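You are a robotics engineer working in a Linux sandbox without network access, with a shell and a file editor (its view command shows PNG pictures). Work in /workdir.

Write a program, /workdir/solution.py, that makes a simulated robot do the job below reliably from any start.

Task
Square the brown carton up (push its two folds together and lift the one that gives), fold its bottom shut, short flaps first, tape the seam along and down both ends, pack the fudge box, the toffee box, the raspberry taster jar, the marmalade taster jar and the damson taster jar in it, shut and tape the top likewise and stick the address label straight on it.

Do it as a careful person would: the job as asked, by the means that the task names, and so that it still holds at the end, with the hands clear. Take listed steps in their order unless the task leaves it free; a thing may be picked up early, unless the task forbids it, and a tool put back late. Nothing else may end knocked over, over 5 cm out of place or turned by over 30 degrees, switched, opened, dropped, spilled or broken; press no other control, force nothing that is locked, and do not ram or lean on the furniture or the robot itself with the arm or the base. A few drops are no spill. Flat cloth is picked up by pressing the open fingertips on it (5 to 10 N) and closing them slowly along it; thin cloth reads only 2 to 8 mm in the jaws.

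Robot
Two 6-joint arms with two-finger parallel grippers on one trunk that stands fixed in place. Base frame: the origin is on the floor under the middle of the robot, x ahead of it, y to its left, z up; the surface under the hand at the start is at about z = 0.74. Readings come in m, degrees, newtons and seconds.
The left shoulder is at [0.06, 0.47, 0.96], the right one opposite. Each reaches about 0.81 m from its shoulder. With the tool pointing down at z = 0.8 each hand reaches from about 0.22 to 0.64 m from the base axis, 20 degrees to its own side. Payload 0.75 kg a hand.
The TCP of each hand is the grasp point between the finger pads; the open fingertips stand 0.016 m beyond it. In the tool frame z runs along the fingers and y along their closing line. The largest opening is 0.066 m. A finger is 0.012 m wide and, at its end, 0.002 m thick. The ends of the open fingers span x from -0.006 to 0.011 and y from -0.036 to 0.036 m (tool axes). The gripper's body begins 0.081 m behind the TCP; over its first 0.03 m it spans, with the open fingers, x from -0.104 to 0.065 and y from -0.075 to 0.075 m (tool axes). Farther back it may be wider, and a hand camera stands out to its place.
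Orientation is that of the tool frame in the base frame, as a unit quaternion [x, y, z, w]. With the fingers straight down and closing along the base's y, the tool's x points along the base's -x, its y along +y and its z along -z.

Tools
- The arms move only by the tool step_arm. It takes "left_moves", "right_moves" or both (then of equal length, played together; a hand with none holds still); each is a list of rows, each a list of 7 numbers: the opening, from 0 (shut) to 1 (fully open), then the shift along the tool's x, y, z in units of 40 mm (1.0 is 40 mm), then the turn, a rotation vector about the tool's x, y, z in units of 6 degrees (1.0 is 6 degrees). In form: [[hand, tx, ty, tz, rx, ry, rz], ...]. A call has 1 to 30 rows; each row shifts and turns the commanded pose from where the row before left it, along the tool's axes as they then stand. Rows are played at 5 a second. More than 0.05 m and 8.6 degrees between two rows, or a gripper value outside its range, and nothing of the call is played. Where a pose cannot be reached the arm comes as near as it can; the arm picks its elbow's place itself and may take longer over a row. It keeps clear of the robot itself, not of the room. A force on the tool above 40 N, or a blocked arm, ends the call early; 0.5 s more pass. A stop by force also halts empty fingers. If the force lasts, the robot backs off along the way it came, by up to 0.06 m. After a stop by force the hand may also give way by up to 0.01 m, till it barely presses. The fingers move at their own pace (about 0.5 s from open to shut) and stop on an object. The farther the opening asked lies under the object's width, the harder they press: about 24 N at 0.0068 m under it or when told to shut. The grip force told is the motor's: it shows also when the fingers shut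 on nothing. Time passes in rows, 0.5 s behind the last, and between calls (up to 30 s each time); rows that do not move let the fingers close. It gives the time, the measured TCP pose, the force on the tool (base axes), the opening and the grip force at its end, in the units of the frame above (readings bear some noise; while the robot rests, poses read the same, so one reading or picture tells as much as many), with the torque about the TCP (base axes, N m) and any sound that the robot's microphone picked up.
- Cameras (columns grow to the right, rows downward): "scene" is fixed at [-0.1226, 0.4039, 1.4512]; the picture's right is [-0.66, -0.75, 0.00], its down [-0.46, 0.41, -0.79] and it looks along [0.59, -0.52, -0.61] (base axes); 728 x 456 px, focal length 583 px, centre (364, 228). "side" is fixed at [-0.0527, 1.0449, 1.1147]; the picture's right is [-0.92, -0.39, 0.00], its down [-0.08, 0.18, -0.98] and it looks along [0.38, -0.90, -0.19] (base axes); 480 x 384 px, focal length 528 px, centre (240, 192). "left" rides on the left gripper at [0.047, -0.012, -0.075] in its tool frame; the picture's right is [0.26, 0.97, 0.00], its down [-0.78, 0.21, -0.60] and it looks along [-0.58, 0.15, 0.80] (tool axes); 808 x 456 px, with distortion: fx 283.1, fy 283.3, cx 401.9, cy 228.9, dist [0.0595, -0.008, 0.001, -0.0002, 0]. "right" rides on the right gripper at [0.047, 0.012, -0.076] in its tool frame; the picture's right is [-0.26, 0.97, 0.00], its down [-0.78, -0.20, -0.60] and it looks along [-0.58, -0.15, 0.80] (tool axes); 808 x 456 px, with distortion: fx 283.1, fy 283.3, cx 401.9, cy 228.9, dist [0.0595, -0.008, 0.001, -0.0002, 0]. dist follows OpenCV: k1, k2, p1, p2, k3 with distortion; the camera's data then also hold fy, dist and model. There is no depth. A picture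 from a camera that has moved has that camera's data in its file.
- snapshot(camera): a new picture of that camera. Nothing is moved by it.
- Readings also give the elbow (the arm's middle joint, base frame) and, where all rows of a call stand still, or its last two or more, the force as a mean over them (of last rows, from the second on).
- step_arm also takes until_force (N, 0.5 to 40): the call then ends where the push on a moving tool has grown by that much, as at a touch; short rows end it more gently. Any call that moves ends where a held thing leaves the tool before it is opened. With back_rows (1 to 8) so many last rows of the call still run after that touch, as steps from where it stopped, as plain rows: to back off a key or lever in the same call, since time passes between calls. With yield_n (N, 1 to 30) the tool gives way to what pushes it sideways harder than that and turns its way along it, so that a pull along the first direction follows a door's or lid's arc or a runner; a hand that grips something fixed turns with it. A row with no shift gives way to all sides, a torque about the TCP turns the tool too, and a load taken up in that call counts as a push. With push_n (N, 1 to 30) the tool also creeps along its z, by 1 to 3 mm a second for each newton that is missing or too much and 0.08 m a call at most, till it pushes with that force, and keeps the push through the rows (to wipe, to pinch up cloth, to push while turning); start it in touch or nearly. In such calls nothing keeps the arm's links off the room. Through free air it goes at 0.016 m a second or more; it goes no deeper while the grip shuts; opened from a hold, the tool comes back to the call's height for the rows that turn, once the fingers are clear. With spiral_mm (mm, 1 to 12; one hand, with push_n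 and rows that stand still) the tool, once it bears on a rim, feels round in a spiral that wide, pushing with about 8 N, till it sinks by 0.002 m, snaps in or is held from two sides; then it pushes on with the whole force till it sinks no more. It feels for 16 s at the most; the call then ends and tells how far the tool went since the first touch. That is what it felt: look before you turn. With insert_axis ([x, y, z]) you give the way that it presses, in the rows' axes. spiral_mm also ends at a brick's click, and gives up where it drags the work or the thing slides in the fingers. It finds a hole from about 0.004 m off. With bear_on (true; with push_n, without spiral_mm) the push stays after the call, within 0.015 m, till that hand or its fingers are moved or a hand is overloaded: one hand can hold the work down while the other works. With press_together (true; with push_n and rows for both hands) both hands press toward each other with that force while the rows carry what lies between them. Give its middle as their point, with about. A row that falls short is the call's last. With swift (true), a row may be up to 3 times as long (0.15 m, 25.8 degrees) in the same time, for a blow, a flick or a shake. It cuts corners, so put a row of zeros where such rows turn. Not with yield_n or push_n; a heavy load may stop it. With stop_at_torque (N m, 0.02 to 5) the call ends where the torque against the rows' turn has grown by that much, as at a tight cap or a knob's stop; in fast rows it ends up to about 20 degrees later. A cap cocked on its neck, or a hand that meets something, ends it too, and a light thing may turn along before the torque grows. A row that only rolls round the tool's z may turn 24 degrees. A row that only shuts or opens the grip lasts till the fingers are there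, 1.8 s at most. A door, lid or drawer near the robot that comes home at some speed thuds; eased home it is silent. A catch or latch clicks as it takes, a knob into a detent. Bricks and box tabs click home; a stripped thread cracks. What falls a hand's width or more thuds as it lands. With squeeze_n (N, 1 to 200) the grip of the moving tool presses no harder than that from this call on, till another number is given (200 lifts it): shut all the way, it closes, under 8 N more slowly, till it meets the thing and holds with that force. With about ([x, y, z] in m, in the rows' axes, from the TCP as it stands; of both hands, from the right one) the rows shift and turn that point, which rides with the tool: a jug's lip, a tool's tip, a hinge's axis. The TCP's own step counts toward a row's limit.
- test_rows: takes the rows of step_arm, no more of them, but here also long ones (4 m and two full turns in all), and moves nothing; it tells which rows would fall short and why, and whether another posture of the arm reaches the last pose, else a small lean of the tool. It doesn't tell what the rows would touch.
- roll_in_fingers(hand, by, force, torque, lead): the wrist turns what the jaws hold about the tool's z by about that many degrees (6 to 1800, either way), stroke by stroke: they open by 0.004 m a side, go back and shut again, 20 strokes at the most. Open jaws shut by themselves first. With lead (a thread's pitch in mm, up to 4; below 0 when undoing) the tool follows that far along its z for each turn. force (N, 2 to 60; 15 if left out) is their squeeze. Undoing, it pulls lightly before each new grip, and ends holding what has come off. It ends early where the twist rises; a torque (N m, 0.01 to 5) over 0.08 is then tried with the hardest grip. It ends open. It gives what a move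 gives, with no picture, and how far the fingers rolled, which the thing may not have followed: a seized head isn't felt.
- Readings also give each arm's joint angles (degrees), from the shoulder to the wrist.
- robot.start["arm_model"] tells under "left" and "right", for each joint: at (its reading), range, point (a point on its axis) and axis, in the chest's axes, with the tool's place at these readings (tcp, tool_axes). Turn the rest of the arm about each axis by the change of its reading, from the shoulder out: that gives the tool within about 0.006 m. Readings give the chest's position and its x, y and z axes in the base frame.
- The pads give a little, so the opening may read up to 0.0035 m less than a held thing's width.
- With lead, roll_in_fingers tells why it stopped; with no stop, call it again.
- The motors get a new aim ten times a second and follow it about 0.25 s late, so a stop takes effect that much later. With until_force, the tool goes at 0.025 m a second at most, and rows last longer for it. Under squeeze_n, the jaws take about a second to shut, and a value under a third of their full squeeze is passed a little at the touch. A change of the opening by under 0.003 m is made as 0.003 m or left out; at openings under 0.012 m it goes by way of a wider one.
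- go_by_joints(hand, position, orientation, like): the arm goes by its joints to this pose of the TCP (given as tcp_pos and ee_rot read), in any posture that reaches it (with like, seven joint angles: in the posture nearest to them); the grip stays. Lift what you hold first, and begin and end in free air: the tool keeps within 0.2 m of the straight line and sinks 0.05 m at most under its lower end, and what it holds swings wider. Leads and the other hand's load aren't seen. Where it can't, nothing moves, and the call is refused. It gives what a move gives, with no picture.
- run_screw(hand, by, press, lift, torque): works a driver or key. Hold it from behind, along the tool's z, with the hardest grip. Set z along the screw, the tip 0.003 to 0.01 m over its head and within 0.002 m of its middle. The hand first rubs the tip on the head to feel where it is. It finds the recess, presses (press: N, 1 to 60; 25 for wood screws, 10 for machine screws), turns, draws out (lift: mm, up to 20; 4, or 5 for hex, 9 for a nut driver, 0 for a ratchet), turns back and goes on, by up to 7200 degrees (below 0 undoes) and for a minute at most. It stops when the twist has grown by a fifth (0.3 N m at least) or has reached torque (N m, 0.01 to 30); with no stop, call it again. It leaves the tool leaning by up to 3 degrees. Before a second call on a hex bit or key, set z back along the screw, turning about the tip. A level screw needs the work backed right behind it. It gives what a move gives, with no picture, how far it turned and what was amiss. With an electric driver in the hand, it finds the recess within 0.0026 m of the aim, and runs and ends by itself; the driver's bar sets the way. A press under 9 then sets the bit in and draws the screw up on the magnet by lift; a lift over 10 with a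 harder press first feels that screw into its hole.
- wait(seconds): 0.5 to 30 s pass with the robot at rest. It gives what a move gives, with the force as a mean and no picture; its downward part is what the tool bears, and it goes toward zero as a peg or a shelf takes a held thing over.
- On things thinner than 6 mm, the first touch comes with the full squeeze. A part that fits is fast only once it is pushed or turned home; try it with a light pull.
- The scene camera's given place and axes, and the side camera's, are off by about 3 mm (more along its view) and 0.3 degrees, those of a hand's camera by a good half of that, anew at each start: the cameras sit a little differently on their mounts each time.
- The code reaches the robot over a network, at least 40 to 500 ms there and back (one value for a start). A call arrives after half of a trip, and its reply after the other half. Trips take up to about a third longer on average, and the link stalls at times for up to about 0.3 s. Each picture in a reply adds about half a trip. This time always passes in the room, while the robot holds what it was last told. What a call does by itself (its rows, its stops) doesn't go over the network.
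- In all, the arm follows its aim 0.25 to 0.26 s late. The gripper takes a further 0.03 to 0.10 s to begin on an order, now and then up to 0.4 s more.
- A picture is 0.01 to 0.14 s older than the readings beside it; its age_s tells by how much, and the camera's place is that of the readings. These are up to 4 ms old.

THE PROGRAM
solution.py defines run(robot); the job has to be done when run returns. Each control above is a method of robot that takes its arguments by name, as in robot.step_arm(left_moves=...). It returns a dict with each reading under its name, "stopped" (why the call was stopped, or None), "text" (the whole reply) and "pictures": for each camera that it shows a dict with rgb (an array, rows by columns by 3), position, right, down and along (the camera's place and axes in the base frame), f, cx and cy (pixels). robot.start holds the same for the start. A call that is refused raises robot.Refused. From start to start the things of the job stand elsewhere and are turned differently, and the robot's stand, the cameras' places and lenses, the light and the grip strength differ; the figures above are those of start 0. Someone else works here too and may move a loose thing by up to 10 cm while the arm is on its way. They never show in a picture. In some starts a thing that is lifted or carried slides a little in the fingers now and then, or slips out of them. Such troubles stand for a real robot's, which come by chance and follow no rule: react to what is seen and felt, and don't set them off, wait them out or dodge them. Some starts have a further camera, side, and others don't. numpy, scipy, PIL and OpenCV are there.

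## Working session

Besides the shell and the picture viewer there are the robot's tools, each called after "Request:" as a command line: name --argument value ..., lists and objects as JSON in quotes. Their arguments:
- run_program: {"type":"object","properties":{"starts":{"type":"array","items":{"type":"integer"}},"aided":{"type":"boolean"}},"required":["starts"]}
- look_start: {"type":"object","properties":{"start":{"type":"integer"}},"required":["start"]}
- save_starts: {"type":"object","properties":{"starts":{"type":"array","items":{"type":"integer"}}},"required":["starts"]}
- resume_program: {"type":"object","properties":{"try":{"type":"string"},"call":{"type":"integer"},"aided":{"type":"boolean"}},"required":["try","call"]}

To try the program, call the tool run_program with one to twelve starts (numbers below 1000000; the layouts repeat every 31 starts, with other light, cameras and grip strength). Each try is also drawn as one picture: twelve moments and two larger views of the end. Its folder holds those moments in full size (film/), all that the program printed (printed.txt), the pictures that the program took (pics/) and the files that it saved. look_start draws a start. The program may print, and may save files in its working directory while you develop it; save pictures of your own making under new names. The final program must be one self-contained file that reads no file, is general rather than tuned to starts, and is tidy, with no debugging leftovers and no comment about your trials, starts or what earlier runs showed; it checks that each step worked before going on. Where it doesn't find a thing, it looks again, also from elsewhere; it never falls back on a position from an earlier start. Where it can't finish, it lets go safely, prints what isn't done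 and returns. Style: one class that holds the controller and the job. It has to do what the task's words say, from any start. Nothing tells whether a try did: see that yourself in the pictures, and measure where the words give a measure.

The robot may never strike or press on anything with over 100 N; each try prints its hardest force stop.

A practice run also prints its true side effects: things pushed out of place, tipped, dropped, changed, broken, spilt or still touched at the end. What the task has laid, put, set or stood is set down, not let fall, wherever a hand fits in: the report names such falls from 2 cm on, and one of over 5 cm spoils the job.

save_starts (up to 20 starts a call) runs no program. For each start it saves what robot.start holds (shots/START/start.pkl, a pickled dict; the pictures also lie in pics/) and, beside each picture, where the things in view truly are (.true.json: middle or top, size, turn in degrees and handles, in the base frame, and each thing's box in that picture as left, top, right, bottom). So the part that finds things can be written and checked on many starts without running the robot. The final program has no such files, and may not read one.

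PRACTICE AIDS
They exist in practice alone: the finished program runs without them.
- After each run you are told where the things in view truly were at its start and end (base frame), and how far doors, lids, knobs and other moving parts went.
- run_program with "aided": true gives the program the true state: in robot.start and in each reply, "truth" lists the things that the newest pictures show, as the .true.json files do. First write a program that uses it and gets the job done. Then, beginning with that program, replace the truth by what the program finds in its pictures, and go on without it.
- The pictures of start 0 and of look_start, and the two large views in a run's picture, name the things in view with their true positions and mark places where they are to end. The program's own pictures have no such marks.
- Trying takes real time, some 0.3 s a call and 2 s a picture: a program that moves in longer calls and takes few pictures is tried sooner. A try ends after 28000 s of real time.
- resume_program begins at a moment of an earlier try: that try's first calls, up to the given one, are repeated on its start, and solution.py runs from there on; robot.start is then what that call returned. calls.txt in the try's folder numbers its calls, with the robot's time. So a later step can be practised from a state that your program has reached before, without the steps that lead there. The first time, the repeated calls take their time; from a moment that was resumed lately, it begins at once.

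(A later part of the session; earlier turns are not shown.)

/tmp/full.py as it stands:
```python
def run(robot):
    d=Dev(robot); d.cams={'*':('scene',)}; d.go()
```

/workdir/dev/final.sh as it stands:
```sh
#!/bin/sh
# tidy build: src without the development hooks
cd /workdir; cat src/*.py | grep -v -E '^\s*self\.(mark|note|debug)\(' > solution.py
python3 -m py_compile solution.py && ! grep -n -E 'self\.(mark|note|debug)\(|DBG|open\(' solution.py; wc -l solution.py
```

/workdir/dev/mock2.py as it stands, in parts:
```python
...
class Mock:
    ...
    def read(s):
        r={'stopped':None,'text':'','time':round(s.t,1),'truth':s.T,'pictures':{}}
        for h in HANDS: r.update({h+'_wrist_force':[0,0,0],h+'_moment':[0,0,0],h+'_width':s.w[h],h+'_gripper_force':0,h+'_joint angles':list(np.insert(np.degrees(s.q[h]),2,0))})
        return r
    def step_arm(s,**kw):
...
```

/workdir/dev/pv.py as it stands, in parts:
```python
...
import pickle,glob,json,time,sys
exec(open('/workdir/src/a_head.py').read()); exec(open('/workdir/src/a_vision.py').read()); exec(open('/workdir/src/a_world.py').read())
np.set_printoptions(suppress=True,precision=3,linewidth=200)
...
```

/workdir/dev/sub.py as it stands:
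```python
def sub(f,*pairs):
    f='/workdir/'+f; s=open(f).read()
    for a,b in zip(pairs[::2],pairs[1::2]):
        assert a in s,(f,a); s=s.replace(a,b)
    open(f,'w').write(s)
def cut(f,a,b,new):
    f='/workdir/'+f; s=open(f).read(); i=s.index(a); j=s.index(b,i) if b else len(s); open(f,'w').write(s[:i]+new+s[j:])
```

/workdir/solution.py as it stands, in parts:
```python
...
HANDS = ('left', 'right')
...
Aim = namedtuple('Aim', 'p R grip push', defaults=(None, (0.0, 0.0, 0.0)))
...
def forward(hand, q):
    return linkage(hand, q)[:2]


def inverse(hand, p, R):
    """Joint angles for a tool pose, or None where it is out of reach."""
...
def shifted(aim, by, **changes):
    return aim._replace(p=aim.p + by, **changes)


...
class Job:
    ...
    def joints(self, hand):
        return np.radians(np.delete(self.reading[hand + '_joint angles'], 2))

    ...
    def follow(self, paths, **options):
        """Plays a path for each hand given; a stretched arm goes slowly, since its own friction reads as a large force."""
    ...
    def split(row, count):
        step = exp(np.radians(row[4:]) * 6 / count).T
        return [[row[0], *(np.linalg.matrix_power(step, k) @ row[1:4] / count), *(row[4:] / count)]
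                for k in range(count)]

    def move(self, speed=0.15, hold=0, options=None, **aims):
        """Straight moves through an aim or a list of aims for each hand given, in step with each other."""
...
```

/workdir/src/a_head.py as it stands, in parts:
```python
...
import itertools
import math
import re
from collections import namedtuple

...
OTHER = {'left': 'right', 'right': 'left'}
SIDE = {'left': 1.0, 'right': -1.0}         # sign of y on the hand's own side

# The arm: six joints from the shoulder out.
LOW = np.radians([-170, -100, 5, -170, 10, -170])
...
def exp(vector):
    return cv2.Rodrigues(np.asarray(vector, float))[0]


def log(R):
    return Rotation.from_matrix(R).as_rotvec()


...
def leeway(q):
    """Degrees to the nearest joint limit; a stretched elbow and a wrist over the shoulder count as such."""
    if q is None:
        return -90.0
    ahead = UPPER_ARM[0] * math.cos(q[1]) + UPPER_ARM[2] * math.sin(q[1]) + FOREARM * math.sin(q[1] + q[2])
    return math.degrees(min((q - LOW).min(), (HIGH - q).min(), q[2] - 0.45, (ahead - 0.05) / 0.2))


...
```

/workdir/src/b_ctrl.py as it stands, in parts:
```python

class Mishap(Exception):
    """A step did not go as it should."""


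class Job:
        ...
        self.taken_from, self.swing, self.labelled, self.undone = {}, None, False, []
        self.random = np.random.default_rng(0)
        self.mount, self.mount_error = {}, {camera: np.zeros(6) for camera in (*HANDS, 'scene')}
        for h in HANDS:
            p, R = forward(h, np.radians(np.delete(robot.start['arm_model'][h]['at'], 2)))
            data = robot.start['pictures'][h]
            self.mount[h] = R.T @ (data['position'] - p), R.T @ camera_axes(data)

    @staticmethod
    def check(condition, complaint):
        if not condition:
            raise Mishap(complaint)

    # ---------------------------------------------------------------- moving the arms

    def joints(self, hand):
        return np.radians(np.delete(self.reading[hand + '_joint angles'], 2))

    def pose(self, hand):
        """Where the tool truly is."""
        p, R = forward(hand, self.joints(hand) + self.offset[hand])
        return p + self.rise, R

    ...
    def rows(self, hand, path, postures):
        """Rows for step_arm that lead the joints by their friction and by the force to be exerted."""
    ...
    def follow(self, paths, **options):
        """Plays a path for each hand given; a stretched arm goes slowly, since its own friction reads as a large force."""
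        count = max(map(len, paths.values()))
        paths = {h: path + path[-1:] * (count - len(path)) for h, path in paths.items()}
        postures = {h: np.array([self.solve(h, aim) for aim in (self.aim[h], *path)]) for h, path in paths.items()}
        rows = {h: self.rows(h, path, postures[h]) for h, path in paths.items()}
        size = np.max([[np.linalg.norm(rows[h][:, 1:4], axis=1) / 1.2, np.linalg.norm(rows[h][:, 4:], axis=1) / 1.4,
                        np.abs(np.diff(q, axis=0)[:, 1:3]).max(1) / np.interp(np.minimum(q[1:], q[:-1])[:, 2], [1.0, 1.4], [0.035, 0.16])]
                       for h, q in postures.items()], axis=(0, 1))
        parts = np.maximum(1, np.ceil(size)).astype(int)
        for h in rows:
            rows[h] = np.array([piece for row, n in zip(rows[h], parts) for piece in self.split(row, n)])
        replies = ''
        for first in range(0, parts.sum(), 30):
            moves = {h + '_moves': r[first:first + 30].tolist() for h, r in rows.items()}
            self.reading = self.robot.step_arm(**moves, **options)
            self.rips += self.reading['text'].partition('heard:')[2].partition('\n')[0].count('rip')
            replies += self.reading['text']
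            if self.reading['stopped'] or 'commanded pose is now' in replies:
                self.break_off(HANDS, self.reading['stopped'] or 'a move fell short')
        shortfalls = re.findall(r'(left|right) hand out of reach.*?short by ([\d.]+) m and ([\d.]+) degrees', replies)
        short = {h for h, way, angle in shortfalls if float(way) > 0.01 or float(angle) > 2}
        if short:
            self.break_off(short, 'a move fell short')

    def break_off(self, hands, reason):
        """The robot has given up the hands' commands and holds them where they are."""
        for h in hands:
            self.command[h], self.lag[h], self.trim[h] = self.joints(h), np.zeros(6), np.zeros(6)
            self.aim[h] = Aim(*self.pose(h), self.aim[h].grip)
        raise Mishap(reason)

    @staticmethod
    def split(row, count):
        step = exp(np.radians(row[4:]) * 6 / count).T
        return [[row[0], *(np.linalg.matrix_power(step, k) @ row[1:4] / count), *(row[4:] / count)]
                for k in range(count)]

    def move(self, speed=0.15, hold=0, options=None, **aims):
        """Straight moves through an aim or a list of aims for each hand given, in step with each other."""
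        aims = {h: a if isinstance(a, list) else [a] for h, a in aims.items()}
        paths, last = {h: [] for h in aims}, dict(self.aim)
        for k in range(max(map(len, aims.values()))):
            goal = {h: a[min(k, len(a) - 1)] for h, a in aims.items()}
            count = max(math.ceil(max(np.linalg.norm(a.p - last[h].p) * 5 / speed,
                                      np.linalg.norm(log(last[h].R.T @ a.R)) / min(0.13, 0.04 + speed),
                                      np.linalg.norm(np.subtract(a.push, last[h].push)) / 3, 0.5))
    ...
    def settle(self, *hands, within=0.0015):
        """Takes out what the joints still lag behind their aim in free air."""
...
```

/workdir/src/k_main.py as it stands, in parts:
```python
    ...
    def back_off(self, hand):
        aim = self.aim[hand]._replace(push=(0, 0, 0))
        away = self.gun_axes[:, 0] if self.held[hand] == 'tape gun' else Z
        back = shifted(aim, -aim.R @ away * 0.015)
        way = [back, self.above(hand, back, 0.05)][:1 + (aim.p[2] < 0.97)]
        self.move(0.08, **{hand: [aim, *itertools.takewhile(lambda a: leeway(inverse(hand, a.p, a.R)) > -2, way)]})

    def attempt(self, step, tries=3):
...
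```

```bash
cd /workdir && export OMP_NUM_THREADS=1
cp bak/final_089.py solution.py; cat >> solution.py <<'E'


def run(robot):
    robot.start['pictures'] = {h: dict(position=np.zeros(3), right=X, down=Y, along=Z) for h in HANDS}
    robot.start.setdefault('arm_model', {h: dict(at=robot.start[h + '_joint angles']) for h in HANDS})
    j = Job(robot)
    R = forward('right', np.radians([98, 50, 71, -87, 82, 52]))[1]
    j.move(left=shifted(j.aim['left'], np.array([0, 0.3, 0.05])))
    top = Aim(np.array([0.176, 0.1, 0.99]), R, 1.0)
    q0, q1 = j.joints('right'), inverse('right', top.p, R)
    j.move(right=shifted(j.aim['right'], Z * 0.05))
    j.follow({'right': [Aim(*forward('right', q0 + (q1 - q0) * t), 1.0) for t in np.linspace(0.05, 1, 20)]})
    Rc = forward('right', j.command['right'])[1]
    def step(tag, d, n):
        r = robot.step_arm(right_moves=[[1.0, *(Rc.T @ np.array(d) / n / 0.04), 0, 0, 0]] * n + [[1.0, 0, 0, 0, 0, 0, 0]] * 2) if tag[0] != '!' else \
            robot.step_arm(right_moves=[[1.0, *(Rc.T @ np.array(d) / n / 0.04), 0, 0, 0]] * n)
        print(tag, np.round(r['right_tcp_pos'], 4), np.round(r['right_ee_rot'], 3), [l[:200] for l in r['text'].split('\n') if 'short' in l or 'commanded' in l])
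    step('down 60', (0, 0, -0.06), 6); step('up 60', (0, 0, 0.06), 6)
    step('down 130', (0, 0, -0.13), 13); step('still', (0, 0, 0), 1); step('up 130', (0, 0, 0.13), 13)
    step('down 100', (0, 0, -0.10), 10); step('!down 60', (0, 0, -0.06), 6); step('up 10', (0, 0, 0.01), 1); step('up 90', (0, 0, 0.09), 9)
E
python3 -m py_compile solution.py
```

```text
(no output)
```

Request:
resume_program --try "089_start237" --call 1 --aided true

```text
start 237: the program ran to its end; ended at 31 s after 12 calls; force stops 0; side effects: none; picture: runs/092_start237/film.png
truly, at the start (base frame, m): brown carton middle [0.47, 0.085, 0.742], turned -90.0 degrees; fudge box middle [0.64, 0.092, 0.754], turned -79.0 degrees; brown carton inside top [0.425, 0.085, 0.818], turned -90.0 degrees; toffee box middle [0.645, -0.145, 0.757], turned 40.0 degrees; raspberry taster jar middle [0.322, 0.265, 0.761], turned -81.0 degrees; marmalade taster jar middle [0.455, 0.303, 0.761], turned 38.0 degrees; damson taster jar middle [0.586, 0.25, 0.761], turned -91.0 degrees; address label middle [0.68, 0.22, 0.815], turned -90.0 degrees; brown carton back bottom flap middle [0.381, -0.065, 0.751], turned to 0.0 degrees (shut 90.0, open 0.0); brown carton left bottom flap middle [0.385, 0.115, 0.748], turned to 0.0 degrees (shut 90.0, open 0.0); brown carton back wall middle [0.47, -0.065, 0.751], turned to 178.0 degrees (shut 90.0, open 0.0); brown carton front bottom flap middle [0.381, 0.085, 0.742], turned to 0.0 degrees (shut 90.0, open 0.0); brown carton left wall middle [0.47, 0.115, 0.748], turned to 2.0 degrees (shut 90.0, open 0.0); brown carton left top flap middle [0.555, 0.115, 0.748], turned to 0.0 degrees (shut 90.0, open 0.0); brown carton back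 top flap middle [0.559, -0.065, 0.751], turned to 0.0 degrees (shut 90.0, open 0.0); brown carton front top flap middle [0.559, 0.085, 0.742], turned to 0.0 degrees (shut 90.0, open 0.0)
truly, at the end (base frame, m): brown carton middle [0.47, 0.085, 0.742], turned -90.0 degrees; fudge box middle [0.64, 0.092, 0.754], turned -79.0 degrees; brown carton inside top [0.425, 0.085, 0.818], turned -90.0 degrees; toffee box middle [0.645, -0.145, 0.757], turned 40.0 degrees; raspberry taster jar middle [0.322, 0.265, 0.761], turned -81.0 degrees; marmalade taster jar middle [0.455, 0.303, 0.761], turned 38.0 degrees; damson taster jar middle [0.586, 0.25, 0.761], turned -91.0 degrees; address label middle [0.68, 0.22, 0.815], turned -90.0 degrees; brown carton left bottom flap middle [0.385, 0.115, 0.748], turned to 0.0 degrees (shut 90.0, open 0.0); brown carton front bottom flap middle [0.381, 0.085, 0.742], turned to 0.0 degrees (shut 90.0, open 0.0); brown carton back bottom flap middle [0.381, -0.065, 0.751], turned to 0.0 degrees (shut 90.0, open 0.0); brown carton left wall middle [0.47, 0.115, 0.748], turned to 2.0 degrees (shut 90.0, open 0.0); brown carton back wall middle [0.47, -0.065, 0.751], turned to 178.0 degrees (shut 90.0, open 0.0); teal t-shirt middle [0.659, 0.511, 0.775], its own corners (two of the hem, then the upper outer ends) [[0.684, 0.451, 0.741], [0.636, 0.501, 0.741], [0.67, 0.617, 0.741], [0.698, 0.535, 0.741]], the middle of its top edge [0.681, 0.527, 0.817], 17% lying open; brown carton left top flap middle [0.555, 0.115, 0.748], turned to 0.0 degrees (shut 90.0, open 0.0); brown carton front top flap middle [0.559, 0.085, 0.742], turned to 0.0 degrees (shut 90.0, open 0.0)
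truly, parts that move: brown carton back bottom flap turns from 90 (shut) to 0 (open) degrees: 0 at the start, 0 to 0 on the way, 0 at the end; brown carton left bottom flap turns from 90 (shut) to 0 (open) degrees: 0 at the start, 0 to 0 on the way, 0 at the end; brown carton back wall turns from 90 (shut) to 0 (open) degrees: 178 at the start, 178 to 178 on the way, 178 at the end; brown carton front bottom flap turns from 90 (shut) to 0 (open) degrees: 0 at the start, 0 to 0 on the way, 0 at the end; brown carton left wall turns from 90 (shut) to 0 (open) degrees: 2 at the start, 2 to 2 on the way, 2 at the end; brown carton left top flap turns from 90 (shut) to 0 (open) degrees: 0 at the start, 0 to 0 on the way, 0 at the end; brown carton back top flap turns from 90 (shut) to 0 (open) degrees: 0 at the start, 0 to 0 on the way, 0 at the end; brown carton front top flap turns from 90 (shut) to 0 (open) degrees: 0 at the start, 0 to 0 on the way, 0 at the end
down 60 [0.173  0.1005 0.9348] [-0.485  0.556 -0.313  0.598] []
up 60 [0.1729 0.0998 0.9757] [-0.495  0.547 -0.323  0.593] []
down 130 [0.1741 0.1011 0.9047] [-0.487  0.551 -0.316  0.6  ] ["right hand out of reach, approached as far as the arm can: row 10 (row 10: the arm would meet the robot's body; short by 0.004 m and 0.0 degrees)"]
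still [0.1741 0.1012 0.9047] [-0.486  0.552 -0.315  0.6  ] []
up 130 [0.1735 0.1011 1.0102] [-0.494  0.548 -0.323  0.593] []
down 100 [0.1733 0.1005 0.93  ] [-0.485  0.556 -0.313  0.598] []
!down 60 [0.1736 0.1016 0.9047] [-0.487  0.551 -0.316  0.6  ] ["right hand out of reach, approached as far as the arm can: row 4 (row 4: the arm would meet the robot's body; short by 0.01 m and 0.0 degrees)"]
up 10 [0.1736 0.1017 0.9049] [-0.487  0.551 -0.316  0.6  ] []
up 90 [0.174  0.1004 0.9804] [-0.494  0.548 -0.323  0.593] []
```

```bash
cd /workdir && export OMP_NUM_THREADS=1 OPENBLAS_NUM_THREADS=1
python3 - <<'E'
exec(open('dev/sub.py').read())
cut('src/b_ctrl.py',"            if self.reading['stopped'] or 'commanded pose is now' in replies:","    @staticmethod\n    def split",
"""            if self.reading['stopped'] or 'commanded pose is now' in replies:
                for h in HANDS:
                    self.command[h], self.lag[h], self.trim[h] = self.joints(h), np.zeros(6), np.zeros(6)
                    self.aim[h] = Aim(*self.pose(h), self.aim[h].grip)
                raise Mishap(self.reading['stopped'] or 'a move fell short')
        for h in paths:
            if f'{h} hand out of reach' in replies:     # the robot then holds the nearest pose that it reaches
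                self.command[h] = self.command[h] + self.joints(h) + self.offset[h] - postures[h][-1]

""")
sub('src/a_head.py',"import re\n","")
E
grep -n "break_off\|\bre\." src/*.py dev/devtail.py; sh dev/b.sh 4 20 < /tmp/full.py | cut -c1-30; sh dev/final.sh; cp solution.py /tmp/cand.py; diff bak/final_089.py solution.py
cat >> solution.py <<'E'


def run(robot):
    robot.start['pictures'] = {h: dict(position=np.zeros(3), right=X, down=Y, along=Z) for h in HANDS}
    robot.start.setdefault('arm_model', {h: dict(at=robot.start[h + '_joint angles']) for h in HANDS})
    j = Job(robot)
    R = forward('right', np.radians([98, 50, 71, -87, 82, 52]))[1]
    j.move(left=shifted(j.aim['left'], np.array([0, 0.3, 0.05])))
    top = Aim(np.array([0.176, 0.1, 0.99]), R, 1.0)
    q0, q1 = j.joints('right'), inverse('right', top.p, R)
    j.move(right=shifted(j.aim['right'], Z * 0.05)); home = j.aim['right']
    way = [Aim(*forward('right', q0 + (q1 - q0) * t), 1.0) for t in np.linspace(0.05, 1, 20)]
    def tell(tag):
        a = j.aim['right']; p, Q = j.pose('right')
        print(tag, ((p - a.p) * 1000).round(), np.degrees(log(Q @ a.R.T)).round(1), 'reach' in j.reading['text'])
    tell('home'); j.follow({'right': way}); tell('top')
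    j.move(0.05, right=shifted(top, -Z * 0.05)); j.move(0.05, right=top); tell('top again')
    for k in range(3):
        j.move(0.05, right=shifted(top, -Z * 0.12)); tell('low')
        j.move(0.05, right=shifted(top, -Z * 0.125)); tell('lower')
        j.move(0.05, right=top); tell('top')
    j.move(0.05, right=[shifted(top, -Z * 0.12), top]); tell('through')
    j.move(0.05, right=shifted(top, -Z * 0.05)); j.move(0.05, right=top); tell('top again')
    j.follow({'right': way[::-1]}); j.move(right=home); tell('home'); j.settle('right'); tell('settled')
E
python3 -m py_compile solution.py
```

```text
4 done 11 1032 s DBG touches 0
20 done 11 1051 s DBG touches 
2119 solution.py
5d4
< import re
660,671c659,665
<                 self.break_off(HANDS, self.reading['stopped'] or 'a move fell short')
<         shortfalls = re.findall(r'(left|right) hand out of reach.*?short by ([\d.]+) m and ([\d.]+) degrees', replies)
<         short = {h for h, way, angle in shortfalls if float(way) > 0.01 or float(angle) > 2}
<         if short:
<             self.break_off(short, 'a move fell short')
< 
<     def break_off(self, hands, reason):
<         """The robot has given up the hands' commands and holds them where they are."""
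<         for h in hands:
<             self.command[h], self.lag[h], self.trim[h] = self.joints(h), np.zeros(6), np.zeros(6)
<             self.aim[h] = Aim(*self.pose(h), self.aim[h].grip)
<         raise Mishap(reason)
---
>                 for h in HANDS:
>                     self.command[h], self.lag[h], self.trim[h] = self.joints(h), np.zeros(6), np.zeros(6)
>                     self.aim[h] = Aim(*self.pose(h), self.aim[h].grip)
>                 raise Mishap(self.reading['stopped'] or 'a move fell short')
>         for h in paths:
>             if f'{h} hand out of reach' in replies:     # the robot then holds the nearest pose that it reaches
>                 self.command[h] = self.command[h] + self.joints(h) + self.offset[h] - postures[h][-1]
```

Request:
resume_program --try "089_start237" --call 1 --aided true

```text
start 237: the program ran to its end; ended at 41 s after 22 calls; force stops 0; side effects: none; picture: runs/093_start237/film.png
truly, at the start (base frame, m): brown carton middle [0.47, 0.085, 0.742], turned -90.0 degrees; fudge box middle [0.64, 0.092, 0.754], turned -79.0 degrees; brown carton inside top [0.425, 0.085, 0.818], turned -90.0 degrees; toffee box middle [0.645, -0.145, 0.757], turned 40.0 degrees; raspberry taster jar middle [0.322, 0.265, 0.761], turned -81.0 degrees; marmalade taster jar middle [0.455, 0.303, 0.761], turned 38.0 degrees; damson taster jar middle [0.586, 0.25, 0.761], turned -91.0 degrees; address label middle [0.68, 0.22, 0.815], turned -90.0 degrees; brown carton back bottom flap middle [0.381, -0.065, 0.751], turned to 0.0 degrees (shut 90.0, open 0.0); brown carton left bottom flap middle [0.385, 0.115, 0.748], turned to 0.0 degrees (shut 90.0, open 0.0); brown carton back wall middle [0.47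, -0.065, 0.751], turned to 178.0 degrees (shut 90.0, open 0.0); brown carton front bottom flap middle [0.381, 0.085, 0.742], turned to 0.0 degrees (shut 90.0, open 0.0); brown carton left wall middle [0.47, 0.115, 0.748], turned to 2.0 degrees (shut 90.0, open 0.0); brown carton left top flap middle [0.555, 0.115, 0.748], turned to 0.0 degrees (shut 90.0, open 0.0); brown carton back top flap middle [0.559, -0.065, 0.751], turned to 0.0 degrees (shut 90.0, open 0.0); brown carton front top flap middle [0.559, 0.085, 0.742], turned to 0.0 degrees (shut 90.0, open 0.0)
truly, at the end (base frame, m): brown carton middle [0.47, 0.085, 0.742], turned -90.0 degrees; fudge box middle [0.64, 0.092, 0.754], turned -79.0 degrees; brown carton inside top [0.425, 0.085, 0.818], turned -90.0 degrees; toffee box middle [0.645, -0.145, 0.757], turned 40.0 degrees; raspberry taster jar middle [0.322, 0.265, 0.761], turned -81.0 degrees; marmalade taster jar middle [0.455, 0.303, 0.761], turned 38.0 degrees; damson taster jar middle [0.586, 0.25, 0.761], turned -91.0 degrees; address label middle [0.68, 0.22, 0.815], turned -90.0 degrees; brown carton back bottom flap middle [0.381, -0.065, 0.751], turned to 0.0 degrees (shut 90.0, open 0.0); brown carton back wall middle [0.47, -0.065, 0.751], turned to 178.0 degrees (shut 90.0, open 0.0); red tape gun middle [0.479, -0.301, 0.769], turned 10.0 degrees; brown carton back top flap middle [0.559, -0.065, 0.751], turned to 0.0 degrees (shut 90.0, open 0.0); brown carton front bottom flap middle [0.381, 0.085, 0.742], turned to 0.0 degrees (shut 90.0, open 0.0); teal t-shirt middle [0.659, 0.511, 0.775], its own corners (two of the hem, then the upper outer ends) [[0.684, 0.451, 0.741], [0.636, 0.501, 0.741], [0.67, 0.617, 0.741], [0.698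, 0.535, 0.741]], the middle of its top edge [0.681, 0.527, 0.817], 17% lying open; brown carton left bottom flap middle [0.385, 0.115, 0.748], turned to 0.0 degrees (shut 90.0, open 0.0); brown carton left wall middle [0.47, 0.115, 0.748], turned to 2.0 degrees (shut 90.0, open 0.0)
truly, parts that move: brown carton back bottom flap turns from 90 (shut) to 0 (open) degrees: 0 at the start, 0 to 0 on the way, 0 at the end; brown carton left bottom flap turns from 90 (shut) to 0 (open) degrees: 0 at the start, 0 to 0 on the way, 0 at the end; brown carton back wall turns from 90 (shut) to 0 (open) degrees: 178 at the start, 178 to 178 on the way, 178 at the end; brown carton front bottom flap turns from 90 (shut) to 0 (open) degrees: 0 at the start, 0 to 0 on the way, 0 at the end; brown carton left wall turns from 90 (shut) to 0 (open) degrees: 2 at the start, 2 to 2 on the way, 2 at the end; brown carton left top flap turns from 90 (shut) to 0 (open) degrees: 0 at the start, 0 to 0 on the way, 0 at the end; brown carton back top flap turns from 90 (shut) to 0 (open) degrees: 0 at the start, 0 to 0 on the way, 0 at the end; brown carton front top flap turns from 90 (shut) to 0 (open) degrees: 0 at the start, 0 to 0 on the way, 0 at the end
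home [-2. -2. -1.] [ 0.2 -0.2  0. ] False
top [-4. -1.  2.] [-0.3 -1.2  0.4] False
top again [-3. -1. -5.] [-0.9 -1.3  0.3] False
low [-2.  3. 34.] [ 0.2 -1.7  0.9] True
lower [-2.  3. 38.] [ 0.2 -1.7  0.9] True
top [ -2.   3. -86.] [ 0.2 -1.8  0.8] True
low [ 0. -1. 32.] [-1.5 -0.1  0.8] True
lower [ 0. -0. 36.] [-1.5 -0.1  0.8] True
top [  0.  -0. -89.] [-1.5 -0.1  0.8] True
low [ 1. -1. 32.] [-1.1 -0.4  0.5] True
lower [ 1. -1. 36.] [-1.2 -0.4  0.5] True
top [  1.  -1. -88.] [-1.1 -0.5  0.4] True
through [  0.   0. -88.] [-1.3 -0.1  0.6] True
top again [  0.  -1. -25.] [-1.5  0.2  0.4] False
home [  5.  -1. -24.] [-0.2  1.2  0.2] False
settled [-0.  0. -4.] [ 0.1 -0.3 -0.3] False
```

```bash
cd /workdir && export OMP_NUM_THREADS=1 OPENBLAS_NUM_THREADS=1
sed -n '/^def run(robot):/,$p' solution.py | awk '/^def run/{n++} n==2' > /tmp/probe.py; grep -n "^class Mishap" -A3 src/*.py; grep -n "def follow" -A12 dev/devtail.py | head -30
python3 - <<'E'
exec(open('dev/sub.py').read())
cut('src/b_ctrl.py',"        replies = ''\n","    @staticmethod\n    def split",
"""        for first in range(0, parts.sum(), 30):
            moves = {h + '_moves': r[first:first + 30].tolist() for h, r in rows.items()}
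            self.reading = self.robot.step_arm(**moves, **options)
            self.rips += self.reading['text'].partition('heard:')[2].partition('\\n')[0].count('rip')
            if self.reading['stopped'] or 'commanded pose is now' in self.reading['text']:
                for h in HANDS:
                    self.command[h], self.lag[h], self.trim[h] = self.joints(h), np.zeros(6), np.zeros(6)
                    self.aim[h] = Aim(*self.pose(h), self.aim[h].grip)
                raise Mishap(self.reading['stopped'] or 'a move was broken off')
            short = {h: rest for h, *rest in re.findall(SHORTFALL, self.reading['text'])}
            if short:
                last = first + min(int(row) for row, _, _ in short.values()) - 1
                for h, (command, aims) in before.items():
                    reached = aims[np.searchsorted(np.cumsum(parts), last, side='right')]
                    self.rewind(h, command, rows[h][:last + 1], reached, np.array(short.get(h, (0, 0, 0))[1:], float))
                if any(np.linalg.norm(self.aim[h].p - path[-1].p) + np.linalg.norm(log(self.aim[h].R.T @ path[-1].R)) / 10 > 0.03
                       for h, path in paths.items()):
                    raise Shortfall('a move fell short')
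                return

    def rewind(self, hand, command, played, reached, missing):
        \"\"\"A row that falls short is the call's last; works out from the rows played what the robot now holds.\"\"\"
        p, R = forward(hand, command)
        steps = played[:, 1:].reshape(-1, 2, 3) * [[0.04], [6]]
        steps[-1] *= np.clip(1 - missing / (np.linalg.norm(steps[-1], axis=1) + 1e-9), 0, 1)[:, None]
        for shift, twist in steps:
            p, R = p + R @ shift, R @ exp(np.radians(twist))
        q = inverse(hand, p, R)
        self.command[hand], self.lag[hand] = self.joints(hand) if q is None else q, np.zeros(6)
        self.aim[hand] = reached._replace(grip=played[-1, 0])

""")
sub('src/b_ctrl.py',"        rows = {h: self.rows(h, path, postures[h]) for h, path in paths.items()}\n",
"        before = {h: (self.command[h], [self.aim[h], *path]) for h, path in paths.items()}\n        rows = {h: self.rows(h, path, postures[h]) for h, path in paths.items()}\n")
sub('src/a_head.py',"import math\n","import math\nimport re\n",
"SIDE = {'left': 1.0, 'right': -1.0}         # sign of y on the hand's own side\n",
"SIDE = {'left': 1.0, 'right': -1.0}         # sign of y on the hand's own side\nSHORTFALL = r'(left|right) hand out of reach.*?\\(row (\\d+):.*?short by ([\\d.]+) m and ([\\d.]+) degrees'\n")
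sub('src/k_main.py',"        self.move(0.08, **{hand: [aim, *itertools.takewhile(lambda a: leeway(inverse(hand, a.p, a.R)) > -2, way)]})\n",
"        with contextlib.suppress(Shortfall):\n            self.move(0.08, **{hand: [aim, *itertools.takewhile(lambda a: leeway(inverse(hand, a.p, a.R)) > -2, way)]})\n")
import glob,re
f=[f for f in glob.glob('src/*.py') if 'class Mishap' in open(f).read()][0]; s=open(f).read()
i=s.index('class Mishap'); k=s.index('\n\n\n',i)
open(f,'w').write(s[:k]+'\n\n\nclass Shortfall(Mishap):\n    """An arm has stopped well short of its aim, which it cannot reach."""'+s[k:])
s=open('/tmp/probe.py').read()
s=s.replace("    tell('home'); j.follow","""    plain = j.move
    def move(*a, **k):
        try: plain(*a, **k)
        except Shortfall as e: print('  Shortfall')
    j.move = move
    tell('home'); j.follow""",1)
s=s.replace("    j.follow({'right': way[::-1]})","""    l0 = j.aim['left']; j.move(0.05, right=shifted(top, -Z * 0.16), left=shifted(l0, X * 0.16)); tell('both')
    j.move(0.05, right=top, left=l0); tell('top'); print('left', ((j.pose('left')[0] - l0.p) * 1000).round())
    j.move(0.05, right=shifted(top, -Z * 0.08)); a = j.aim['right']; j.contact['right'] = np.array([0.0, 0, 0.1])
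    j.move(0.05, hold=2, right=[a, a._replace(push=(0, 0, -4))]); tell('push'); j.move(right=a); tell('unpush'); j.move(0.05, right=top); tell('top')
    j.follow({'right': way[::-1]})""",1)
open('/tmp/probe.py','w').write(s)
E
sh dev/b.sh 4 20 < /tmp/full.py | cut -c1-30; sh dev/final.sh; cp solution.py /tmp/cand.py; printf '\n\n' >> solution.py; cat /tmp/probe.py >> solution.py; python3 -m py_compile solution.py; grep -c "^def run" solution.py
```

```text
src/b_ctrl.py:2:class Mishap(Exception):
src/b_ctrl.py-3-    """A step did not go as it should."""
src/b_ctrl.py-4-
src/b_ctrl.py-5-
4 done 11 1032 s DBG touches 0
20 done 11 1051 s DBG touches 
2143 solution.py
2
```

Request:
resume_program --try "089_start237" --call 1 --aided true

```text
start 237: the program ran to its end; ended at 60 s after 28 calls; force stops 0; side effects: none; picture: runs/094_start237/film.png
truly, at the start (base frame, m): brown carton middle [0.47, 0.085, 0.742], turned -90.0 degrees; fudge box middle [0.64, 0.092, 0.754], turned -79.0 degrees; brown carton inside top [0.425, 0.085, 0.818], turned -90.0 degrees; toffee box middle [0.645, -0.145, 0.757], turned 40.0 degrees; raspberry taster jar middle [0.322, 0.265, 0.761], turned -81.0 degrees; marmalade taster jar middle [0.455, 0.303, 0.761], turned 38.0 degrees; damson taster jar middle [0.586, 0.25, 0.761], turned -91.0 degrees; address label middle [0.68, 0.22, 0.815], turned -90.0 degrees; brown carton back bottom flap middle [0.381, -0.065, 0.751], turned to 0.0 degrees (shut 90.0, open 0.0); brown carton left bottom flap middle [0.385, 0.115, 0.748], turned to 0.0 degrees (shut 90.0, open 0.0); brown carton back wall middle [0.47, -0.065, 0.751], turned to 178.0 degrees (shut 90.0, open 0.0); brown carton front bottom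 flap middle [0.381, 0.085, 0.742], turned to 0.0 degrees (shut 90.0, open 0.0); brown carton left wall middle [0.47, 0.115, 0.748], turned to 2.0 degrees (shut 90.0, open 0.0); brown carton left top flap middle [0.555, 0.115, 0.748], turned to 0.0 degrees (shut 90.0, open 0.0); brown carton back top flap middle [0.559, -0.065, 0.751], turned to 0.0 degrees (shut 90.0, open 0.0); brown carton front top flap middle [0.559, 0.085, 0.742], turned to 0.0 degrees (shut 90.0, open 0.0)
truly, at the end (base frame, m): brown carton middle [0.47, 0.085, 0.742], turned -90.0 degrees; fudge box middle [0.64, 0.092, 0.754], turned -79.0 degrees; brown carton inside top [0.425, 0.085, 0.818], turned -90.0 degrees; toffee box middle [0.645, -0.145, 0.757], turned 40.0 degrees; raspberry taster jar middle [0.322, 0.265, 0.761], turned -81.0 degrees; marmalade taster jar middle [0.455, 0.303, 0.761], turned 38.0 degrees; damson taster jar middle [0.586, 0.25, 0.761], turned -91.0 degrees; address label middle [0.68, 0.22, 0.815], turned -90.0 degrees; brown carton back bottom flap middle [0.381, -0.065, 0.751], turned to 0.0 degrees (shut 90.0, open 0.0); brown carton back wall middle [0.47, -0.065, 0.751], turned to 178.0 degrees (shut 90.0, open 0.0); red tape gun middle [0.479, -0.301, 0.769], turned 10.0 degrees; brown carton back top flap middle [0.559, -0.065, 0.751], turned to 0.0 degrees (shut 90.0, open 0.0); brown carton front bottom flap middle [0.381, 0.085, 0.742], turned to 0.0 degrees (shut 90.0, open 0.0); teal t-shirt middle [0.659, 0.511, 0.775], its own corners (two of the hem, then the upper outer ends) [[0.684, 0.451, 0.741], [0.636, 0.501, 0.741], [0.67, 0.617, 0.741], [0.698, 0.535, 0.741]], the middle of its top edge [0.681, 0.527, 0.817], 17% lying open; brown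 carton left bottom flap middle [0.385, 0.115, 0.748], turned to 0.0 degrees (shut 90.0, open 0.0); brown carton left wall middle [0.47, 0.115, 0.748], turned to 2.0 degrees (shut 90.0, open 0.0)
truly, parts that move: brown carton back bottom flap turns from 90 (shut) to 0 (open) degrees: 0 at the start, 0 to 0 on the way, 0 at the end; brown carton left bottom flap turns from 90 (shut) to 0 (open) degrees: 0 at the start, 0 to 0 on the way, 0 at the end; brown carton back wall turns from 90 (shut) to 0 (open) degrees: 178 at the start, 178 to 178 on the way, 178 at the end; brown carton front bottom flap turns from 90 (shut) to 0 (open) degrees: 0 at the start, 0 to 0 on the way, 0 at the end; brown carton left wall turns from 90 (shut) to 0 (open) degrees: 2 at the start, 2 to 2 on the way, 2 at the end; brown carton left top flap turns from 90 (shut) to 0 (open) degrees: 0 at the start, 0 to 0 on the way, 0 at the end; brown carton back top flap turns from 90 (shut) to 0 (open) degrees: 0 at the start, 0 to 0 on the way, 0 at the end; brown carton front top flap turns from 90 (shut) to 0 (open) degrees: 0 at the start, 0 to 0 on the way, 0 at the end
home [-2. -2. -1.] [ 0.2 -0.2  0. ] False
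top [-4. -1.  1.] [-0.  -1.2  0.3] False
top again [-3. -1. -4.] [-0.7 -1.4  0.1] False
  Shortfall
low [-2.  3.  4.] [ 0.3 -1.7  0.8] True
lower [-2.  3. 12.] [ 0.3 -1.7  0.8] True
top [-2.  0. -1.] [-0.8 -1.1  0.4] False
low [-3.  4. 14.] [ 0.  -1.8  0.9] True
lower [-3.  4. 14.] [ 0.  -1.8  0.9] True
top [-2. -0. -1.] [-1.  -1.2  0.6] False
low [-3.  3. 14.] [ 0.2 -1.6  1.2] True
lower [-3.  3. 14.] [ 0.2 -1.6  1.2] True
top [-2. -0.  0.] [-0.8 -0.9  0.8] False
  Shortfall
through [-3.  4. 14.] [ 0.2 -1.4  1.2] True
top again [-2. -0.  1.] [-0.6 -1.   0.8] False
  Shortfall
both [-3.  3.  8.] [ 0.2 -1.3  1.3] True
top [-2. -0. -1.] [-0.7 -1.1  0.8] False
left [-2. -2. -3.]
push [ -3.  -4. -12.] [-0.9  2.2 -0.1] False
unpush [-3.  2. -2.] [-0.3 -0.6  1.3] False
top [-3. -0. -0.] [-0.6 -0.9  0.7] False
home [1. 3. 4.] [0.7 0.1 1. ] False
settled [-0.  0.  1.] [-0.  -0.4 -0.3] False
```

```bash
cd /workdir && sh dev/final.sh && cmp solution.py /tmp/cand.py && cp solution.py bak/final_095.py && tar czf bak/src_095.tgz src; grep -c "^def run" solution.py; tail -3 solution.py; grep -n -i -E "#.*(start [0-9]|run 0|trial|debug|earlier run)" solution.py; grep -n "print(" solution.py | cut -c1-140
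```

```text
2143 solution.py
1

def run(robot):
    Job(robot).work()
2035:            print('The label is on, but it does not sit straight.')
2041:        print(f'Mishap: {mishap}.')
2139:        print(f"Not done: {', '.join(self.undone)}." if self.undone else 'The carton is packed, taped and labelled.')
```

Request:
run_program --starts '[248,252,255,257,258,259,262,263,264,268]' --aided false

```text
start 248: the program ran to its end; ended at 953 s after 570 calls; force stops 0; side effects: none; picture: runs/095_start248/film.png
truly, at the start (base frame, m): brown carton middle [0.42, -0.065, 0.742], turned -90.0 degrees; fudge box middle [0.609, -0.219, 0.754], turned -16.0 degrees; brown carton inside top [0.375, -0.065, 0.818], turned -90.0 degrees; toffee box middle [0.613, -0.3, 0.757], turned 19.0 degrees; raspberry taster jar middle [0.332, 0.106, 0.761], turned 81.0 degrees; marmalade taster jar middle [0.483, 0.091, 0.761], turned -70.0 degrees; damson taster jar middle [0.345, 0.172, 0.761], turned -23.0 degrees; address label middle [0.63, 0.07, 0.815], turned -90.0 degrees; brown carton left bottom flap middle [0.335, -0.035, 0.748], turned to 0.0 degrees (shut 90.0, open 0.0); brown carton left wall middle [0.42, -0.035, 0.748], turned to 2.0 degrees (shut 90.0, open 0.0); brown carton back bottom flap middle [0.331, -0.215, 0.751], turned to 0.0 degrees (shut 90.0, open 0.0); brown carton front bottom flap middle [0.331, -0.065, 0.742], turned to 0.0 degrees (shut 90.0, open 0.0); brown carton back wall middle [0.42, -0.215, 0.751], turned to 178.0 degrees (shut 90.0, open 0.0); brown carton left top flap middle [0.505, -0.035, 0.748], turned to 0.0 degrees (shut 90.0, open 0.0); brown carton back top flap middle [0.509, -0.215, 0.751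], turned to 0.0 degrees (shut 90.0, open 0.0); brown carton front top flap middle [0.509, -0.065, 0.742], turned to 0.0 degrees (shut 90.0, open 0.0)
truly, at the end (base frame, m): brown carton middle [0.451, -0.027, 0.792], turned -99.0 degrees; fudge box middle [0.38, -0.083, 0.761], turned -9.0 degrees; brown carton inside top [0.376, -0.015, 0.748], turned -99.0 degrees; toffee box middle [0.4, 0.053, 0.764], turned -9.0 degrees; raspberry taster jar middle [0.333, -0.024, 0.766], turned 137.0 degrees; marmalade taster jar middle [0.423, -0.04, 0.767], turned -49.0 degrees; damson taster jar middle [0.379, -0.007, 0.766], turned 27.0 degrees; address label middle [0.63, 0.07, 0.815], turned -90.0 degrees; brown carton right top flap middle [0.359, -0.124, 0.877], turned to 0.0 degrees (shut 90.0, open 0.0); red tape gun middle [0.435, -0.45, 0.769], turned 12.0 degrees; brown carton left top flap middle [0.392, 0.089, 0.877], turned to -1.5 degrees (shut 90.0, open 0.0); brown carton right wall middle [0.359, -0.124, 0.792], turned to 87.7 degrees (shut 90.0, open 0.0); teal t-shirt middle [0.609, 0.361, 0.775], its own corners (two of the hem, then the upper outer ends) [[0.634, 0.301, 0.741], [0.586, 0.351, 0.741], [0.62, 0.467, 0.741], [0.648, 0.385, 0.741]], the middle of its top edge [0.631, 0.377, 0.817], 17% lying open; brown carton left wall middle [0.392, 0.088, 0.792], turned to 87.7 degrees (shut 90.0, open 0.0); brown carton front top flap middle [0.483, -0.032, 0.864], turned to -56.9 degrees (shut 90.0, open 0.0)
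truly, parts that move: brown carton left bottom flap turns from 90 (shut) to 0 (open) degrees: 0 at the start, 0 to 138.3 on the way, 89.9 at the end; brown carton left wall turns from 90 (shut) to 0 (open) degrees: 2 at the start, 2 to 135 on the way, 87.7 at the end; brown carton back bottom flap turns from 90 (shut) to 0 (open) degrees: 0 at the start, -1.5 to 90.3 on the way, 90.2 at the end; brown carton front bottom flap turns from 90 (shut) to 0 (open) degrees: 0 at the start, -1.5 to 90.4 on the way, 90.1 at the end; brown carton back wall turns from 90 (shut) to 0 (open) degrees: 178 at the start, 45 to 178 on the way, 92.3 at the end; brown carton left top flap turns from 90 (shut) to 0 (open) degrees: 0 at the start, -4.7 to 2.3 on the way, -1.5 at the end; brown carton back top flap turns from 90 (shut) to 0 (open) degrees: 0 at the start, -92.3 to 3.9 on the way, -47 at the end; brown carton front top flap turns from 90 (shut) to 0 (open) degrees: 0 at the start, -108.9 to 1.3 on the way, -56.9 at the end
Mishap: the left hand cannot reach [ 0.508 -0.024  0.935].
Mishap: the left hand cannot reach [ 0.508 -0.025  0.935].
Mishap: the left hand cannot reach [ 0.508 -0.025  0.935].
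Not done: shutting and taping its top, sticking the label on, taking the hands clear.

start 252: the program ran to its end; ended at 679 s after 373 calls; force stops 0; side effects: none; picture: runs/095_start252/film.png
truly, at the start (base frame, m): brown carton middle [0.42, -0.065, 0.742], turned -90.0 degrees; fudge box middle [0.613, -0.092, 0.754], turned 46.0 degrees; brown carton inside top [0.375, -0.065, 0.818], turned -90.0 degrees; toffee box middle [0.622, -0.285, 0.757], turned 48.0 degrees; raspberry taster jar middle [0.513, 0.087, 0.761], turned 171.0 degrees; marmalade taster jar middle [0.298, 0.165, 0.761], turned -98.0 degrees; damson taster jar middle [0.539, 0.164, 0.761], turned -176.0 degrees; address label middle [0.63, 0.07, 0.815], turned -90.0 degrees; brown carton back bottom flap middle [0.331, -0.215, 0.751], turned to 0.0 degrees (shut 90.0, open 0.0); brown carton back wall middle [0.42, -0.215, 0.751], turned to 178.0 degrees (shut 90.0, open 0.0); brown carton back top flap middle [0.509, -0.215, 0.751], turned to 0.0 degrees (shut 90.0, open 0.0); brown carton front bottom flap middle [0.331, -0.065, 0.742], turned to 0.0 degrees (shut 90.0, open 0.0); brown carton left bottom flap middle [0.335, -0.035, 0.748], turned to 0.0 degrees (shut 90.0, open 0.0); brown carton left wall middle [0.42, -0.035, 0.748], turned to 2.0 degrees (shut 90.0, open 0.0); brown carton front top flap middle [0.509, -0.065, 0.742], turned to 0.0 degrees (shut 90.0, open 0.0); red tape gun middle [0.429, -0.451, 0.769], turned 10.0 degrees
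truly, at the end (base frame, m): brown carton middle [0.277, -0.113, 0.866], turned -51.0 degrees; fudge box middle [0.593, -0.175, 0.754], turned 45.0 degrees; brown carton inside top [0.337, -0.064, 0.911], turned -51.0 degrees; toffee box middle [0.622, -0.285, 0.757], turned 48.0 degrees; raspberry taster jar middle [0.551, 0.243, 0.761], turned 125.0 degrees; marmalade taster jar middle [0.286, 0.403, 0.761], turned -99.0 degrees; damson taster jar middle [0.539, 0.164, 0.761], turned -176.0 degrees; address label middle [0.63, 0.07, 0.815], turned -90.0 degrees; brown carton right bottom flap middle [0.383, -0.118, 0.916], turned to 85.9 degrees (shut 90.0, open 0.0); brown carton right wall middle [0.406, -0.148, 0.866], turned to 88.2 degrees (shut 90.0, open 0.0); brown carton front bottom flap middle [0.301, -0.093, 0.94], turned to 52.5 degrees (shut 90.0, open 0.0); red tape gun middle [0.429, -0.451, 0.769], turned 10.0 degrees; brown carton right top flap middle [0.405, -0.148, 0.781], turned to 0.0 degrees (shut 90.0, open 0.0); brown carton back bottom flap middle [0.399, -0.018, 0.955], turned to 0.1 degrees (shut 90.0, open 0.0); teal t-shirt middle [0.609, 0.361, 0.775], its own corners (two of the hem, then the upper outer ends) [[0.634, 0.301, 0.741], [0.586, 0.351, 0.741], [0.62, 0.467, 0.741], [0.648, 0.385, 0.741]], the middle of its top edge [0.631, 0.377, 0.817], 17% lying open; brown carton left bottom flap middle [0.294, -0.013, 0.914], turned to 88.4 degrees (shut 90.0, open 0.0)
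truly, parts that move: brown carton back bottom flap turns from 90 (shut) to 0 (open) degrees: 0 at the start, -22.7 to 3.7 on the way, 0.1 at the end; brown carton back wall turns from 90 (shut) to 0 (open) degrees: 178 at the start, 45 to 178 on the way, 91.8 at the end; brown carton back top flap turns from 90 (shut) to 0 (open) degrees: 0 at the start, -7.1 to 1.6 on the way, -6.9 at the end; brown carton front bottom flap turns from 90 (shut) to 0 (open) degrees: 0 at the start, -44.3 to 90.5 on the way, 52.5 at the end; brown carton left bottom flap turns from 90 (shut) to 0 (open) degrees: 0 at the start, 0 to 138.2 on the way, 88.4 at the end; brown carton left wall turns from 90 (shut) to 0 (open) degrees: 2 at the start, 2 to 135 on the way, 88.2 at the end; brown carton front top flap turns from 90 (shut) to 0 (open) degrees: 0 at the start, -0.6 to 7.3 on the way, 0.8 at the end; brown carton left top flap turns from 90 (shut) to 0 (open) degrees: 0 at the start, 0 to 0.7 on the way, 0.6 at the end
Mishap: a flap has not come down.
Mishap: a flap has not come down.
Mishap: a flap has not come down.
Not done: shutting and taping its bottom, turning it upright, opening its top, packing, shutting and taping its top, sticking the label on, taking the hands clear.

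start 255: the program ran to its end; ended at 1640 s after 817 calls; force stops 0; side effects: none; picture: runs/095_start255/film.png
truly, at the start (base frame, m): brown carton middle [0.423, -0.1, 0.742], turned -112.0 degrees; fudge box middle [0.614, -0.133, 0.754], turned -161.0 degrees; brown carton inside top [0.382, -0.083, 0.818], turned -112.0 degrees; toffee box middle [0.603, -0.295, 0.757], turned 115.0 degrees; raspberry taster jar middle [0.331, 0.22, 0.761], turned 30.0 degrees; marmalade taster jar middle [0.304, 0.095, 0.761], turned -19.0 degrees; damson taster jar middle [0.522, 0.118, 0.761], turned -63.0 degrees; address label middle [0.616, 0.096, 0.815], turned -76.0 degrees; brown carton back wall middle [0.368, -0.239, 0.751], turned to 178.0 degrees (shut 90.0, open 0.0); brown carton back bottom flap middle [0.285, -0.206, 0.751], turned to 0.0 degrees (shut 90.0, open 0.0); brown carton back top flap middle [0.451, -0.272, 0.751], turned to 0.0 degrees (shut 90.0, open 0.0); brown carton left wall middle [0.435, -0.072, 0.748], turned to 2.0 degrees (shut 90.0, open 0.0); brown carton front bottom flap middle [0.341, -0.067, 0.742], turned to 0.0 degrees (shut 90.0, open 0.0); brown carton left bottom flap middle [0.356, -0.04, 0.748], turned to 0.0 degrees (shut 90.0, open 0.0); brown carton front top flap middle [0.506, -0.133, 0.742], turned to 0.0 degrees (shut 90.0, open 0.0); brown carton left top flap middle [0.513, -0.103, 0.748], turned to 0.0 degrees (shut 90.0, open 0.0)
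truly, at the end (base frame, m): brown carton middle [0.417, -0.037, 0.792], turned -42.0 degrees; fudge box middle [0.427, -0.128, 0.761], turned -129.0 degrees; brown carton inside top [0.366, -0.095, 0.748], turned -42.0 degrees; toffee box middle [0.322, -0.039, 0.764], turned -132.0 degrees; raspberry taster jar middle [0.36, -0.089, 0.766], turned 110.0 degrees; marmalade taster jar middle [0.349, -0.139, 0.766], turned 90.0 degrees; damson taster jar middle [0.413, -0.069, 0.767], turned 2.0 degrees; address label middle [0.393, -0.07, 0.845], turned -132.0 degrees; red tape gun middle [0.435, -0.452, 0.769], turned 11.0 degrees; brown carton right top flap middle [0.419, -0.143, 0.839], turned to 90.0 degrees (shut 90.0, open 0.0); brown carton back top flap middle [0.345, -0.127, 0.843], turned to 90.1 degrees (shut 90.0, open 0.0); brown carton right wall middle [0.448, -0.168, 0.792], turned to 87.7 degrees (shut 90.0, open 0.0); brown carton back wall middle [0.32, -0.156, 0.792], turned to 92.3 degrees (shut 90.0, open 0.0); teal t-shirt middle [0.609, 0.361, 0.775], its own corners (two of the hem, then the upper outer ends) [[0.634, 0.301, 0.741], [0.586, 0.351, 0.741], [0.62, 0.467, 0.741], [0.648, 0.385, 0.741]], the middle of its top edge [0.631, 0.377, 0.817], 17% lying open; brown carton front top flap middle [0.392, -0.066, 0.843], turned to 90.3 degrees (shut 90.0, open 0.0); brown carton left top flap middle [0.318, -0.05, 0.839], turned to 90.0 degrees (shut 90.0, open 0.0)
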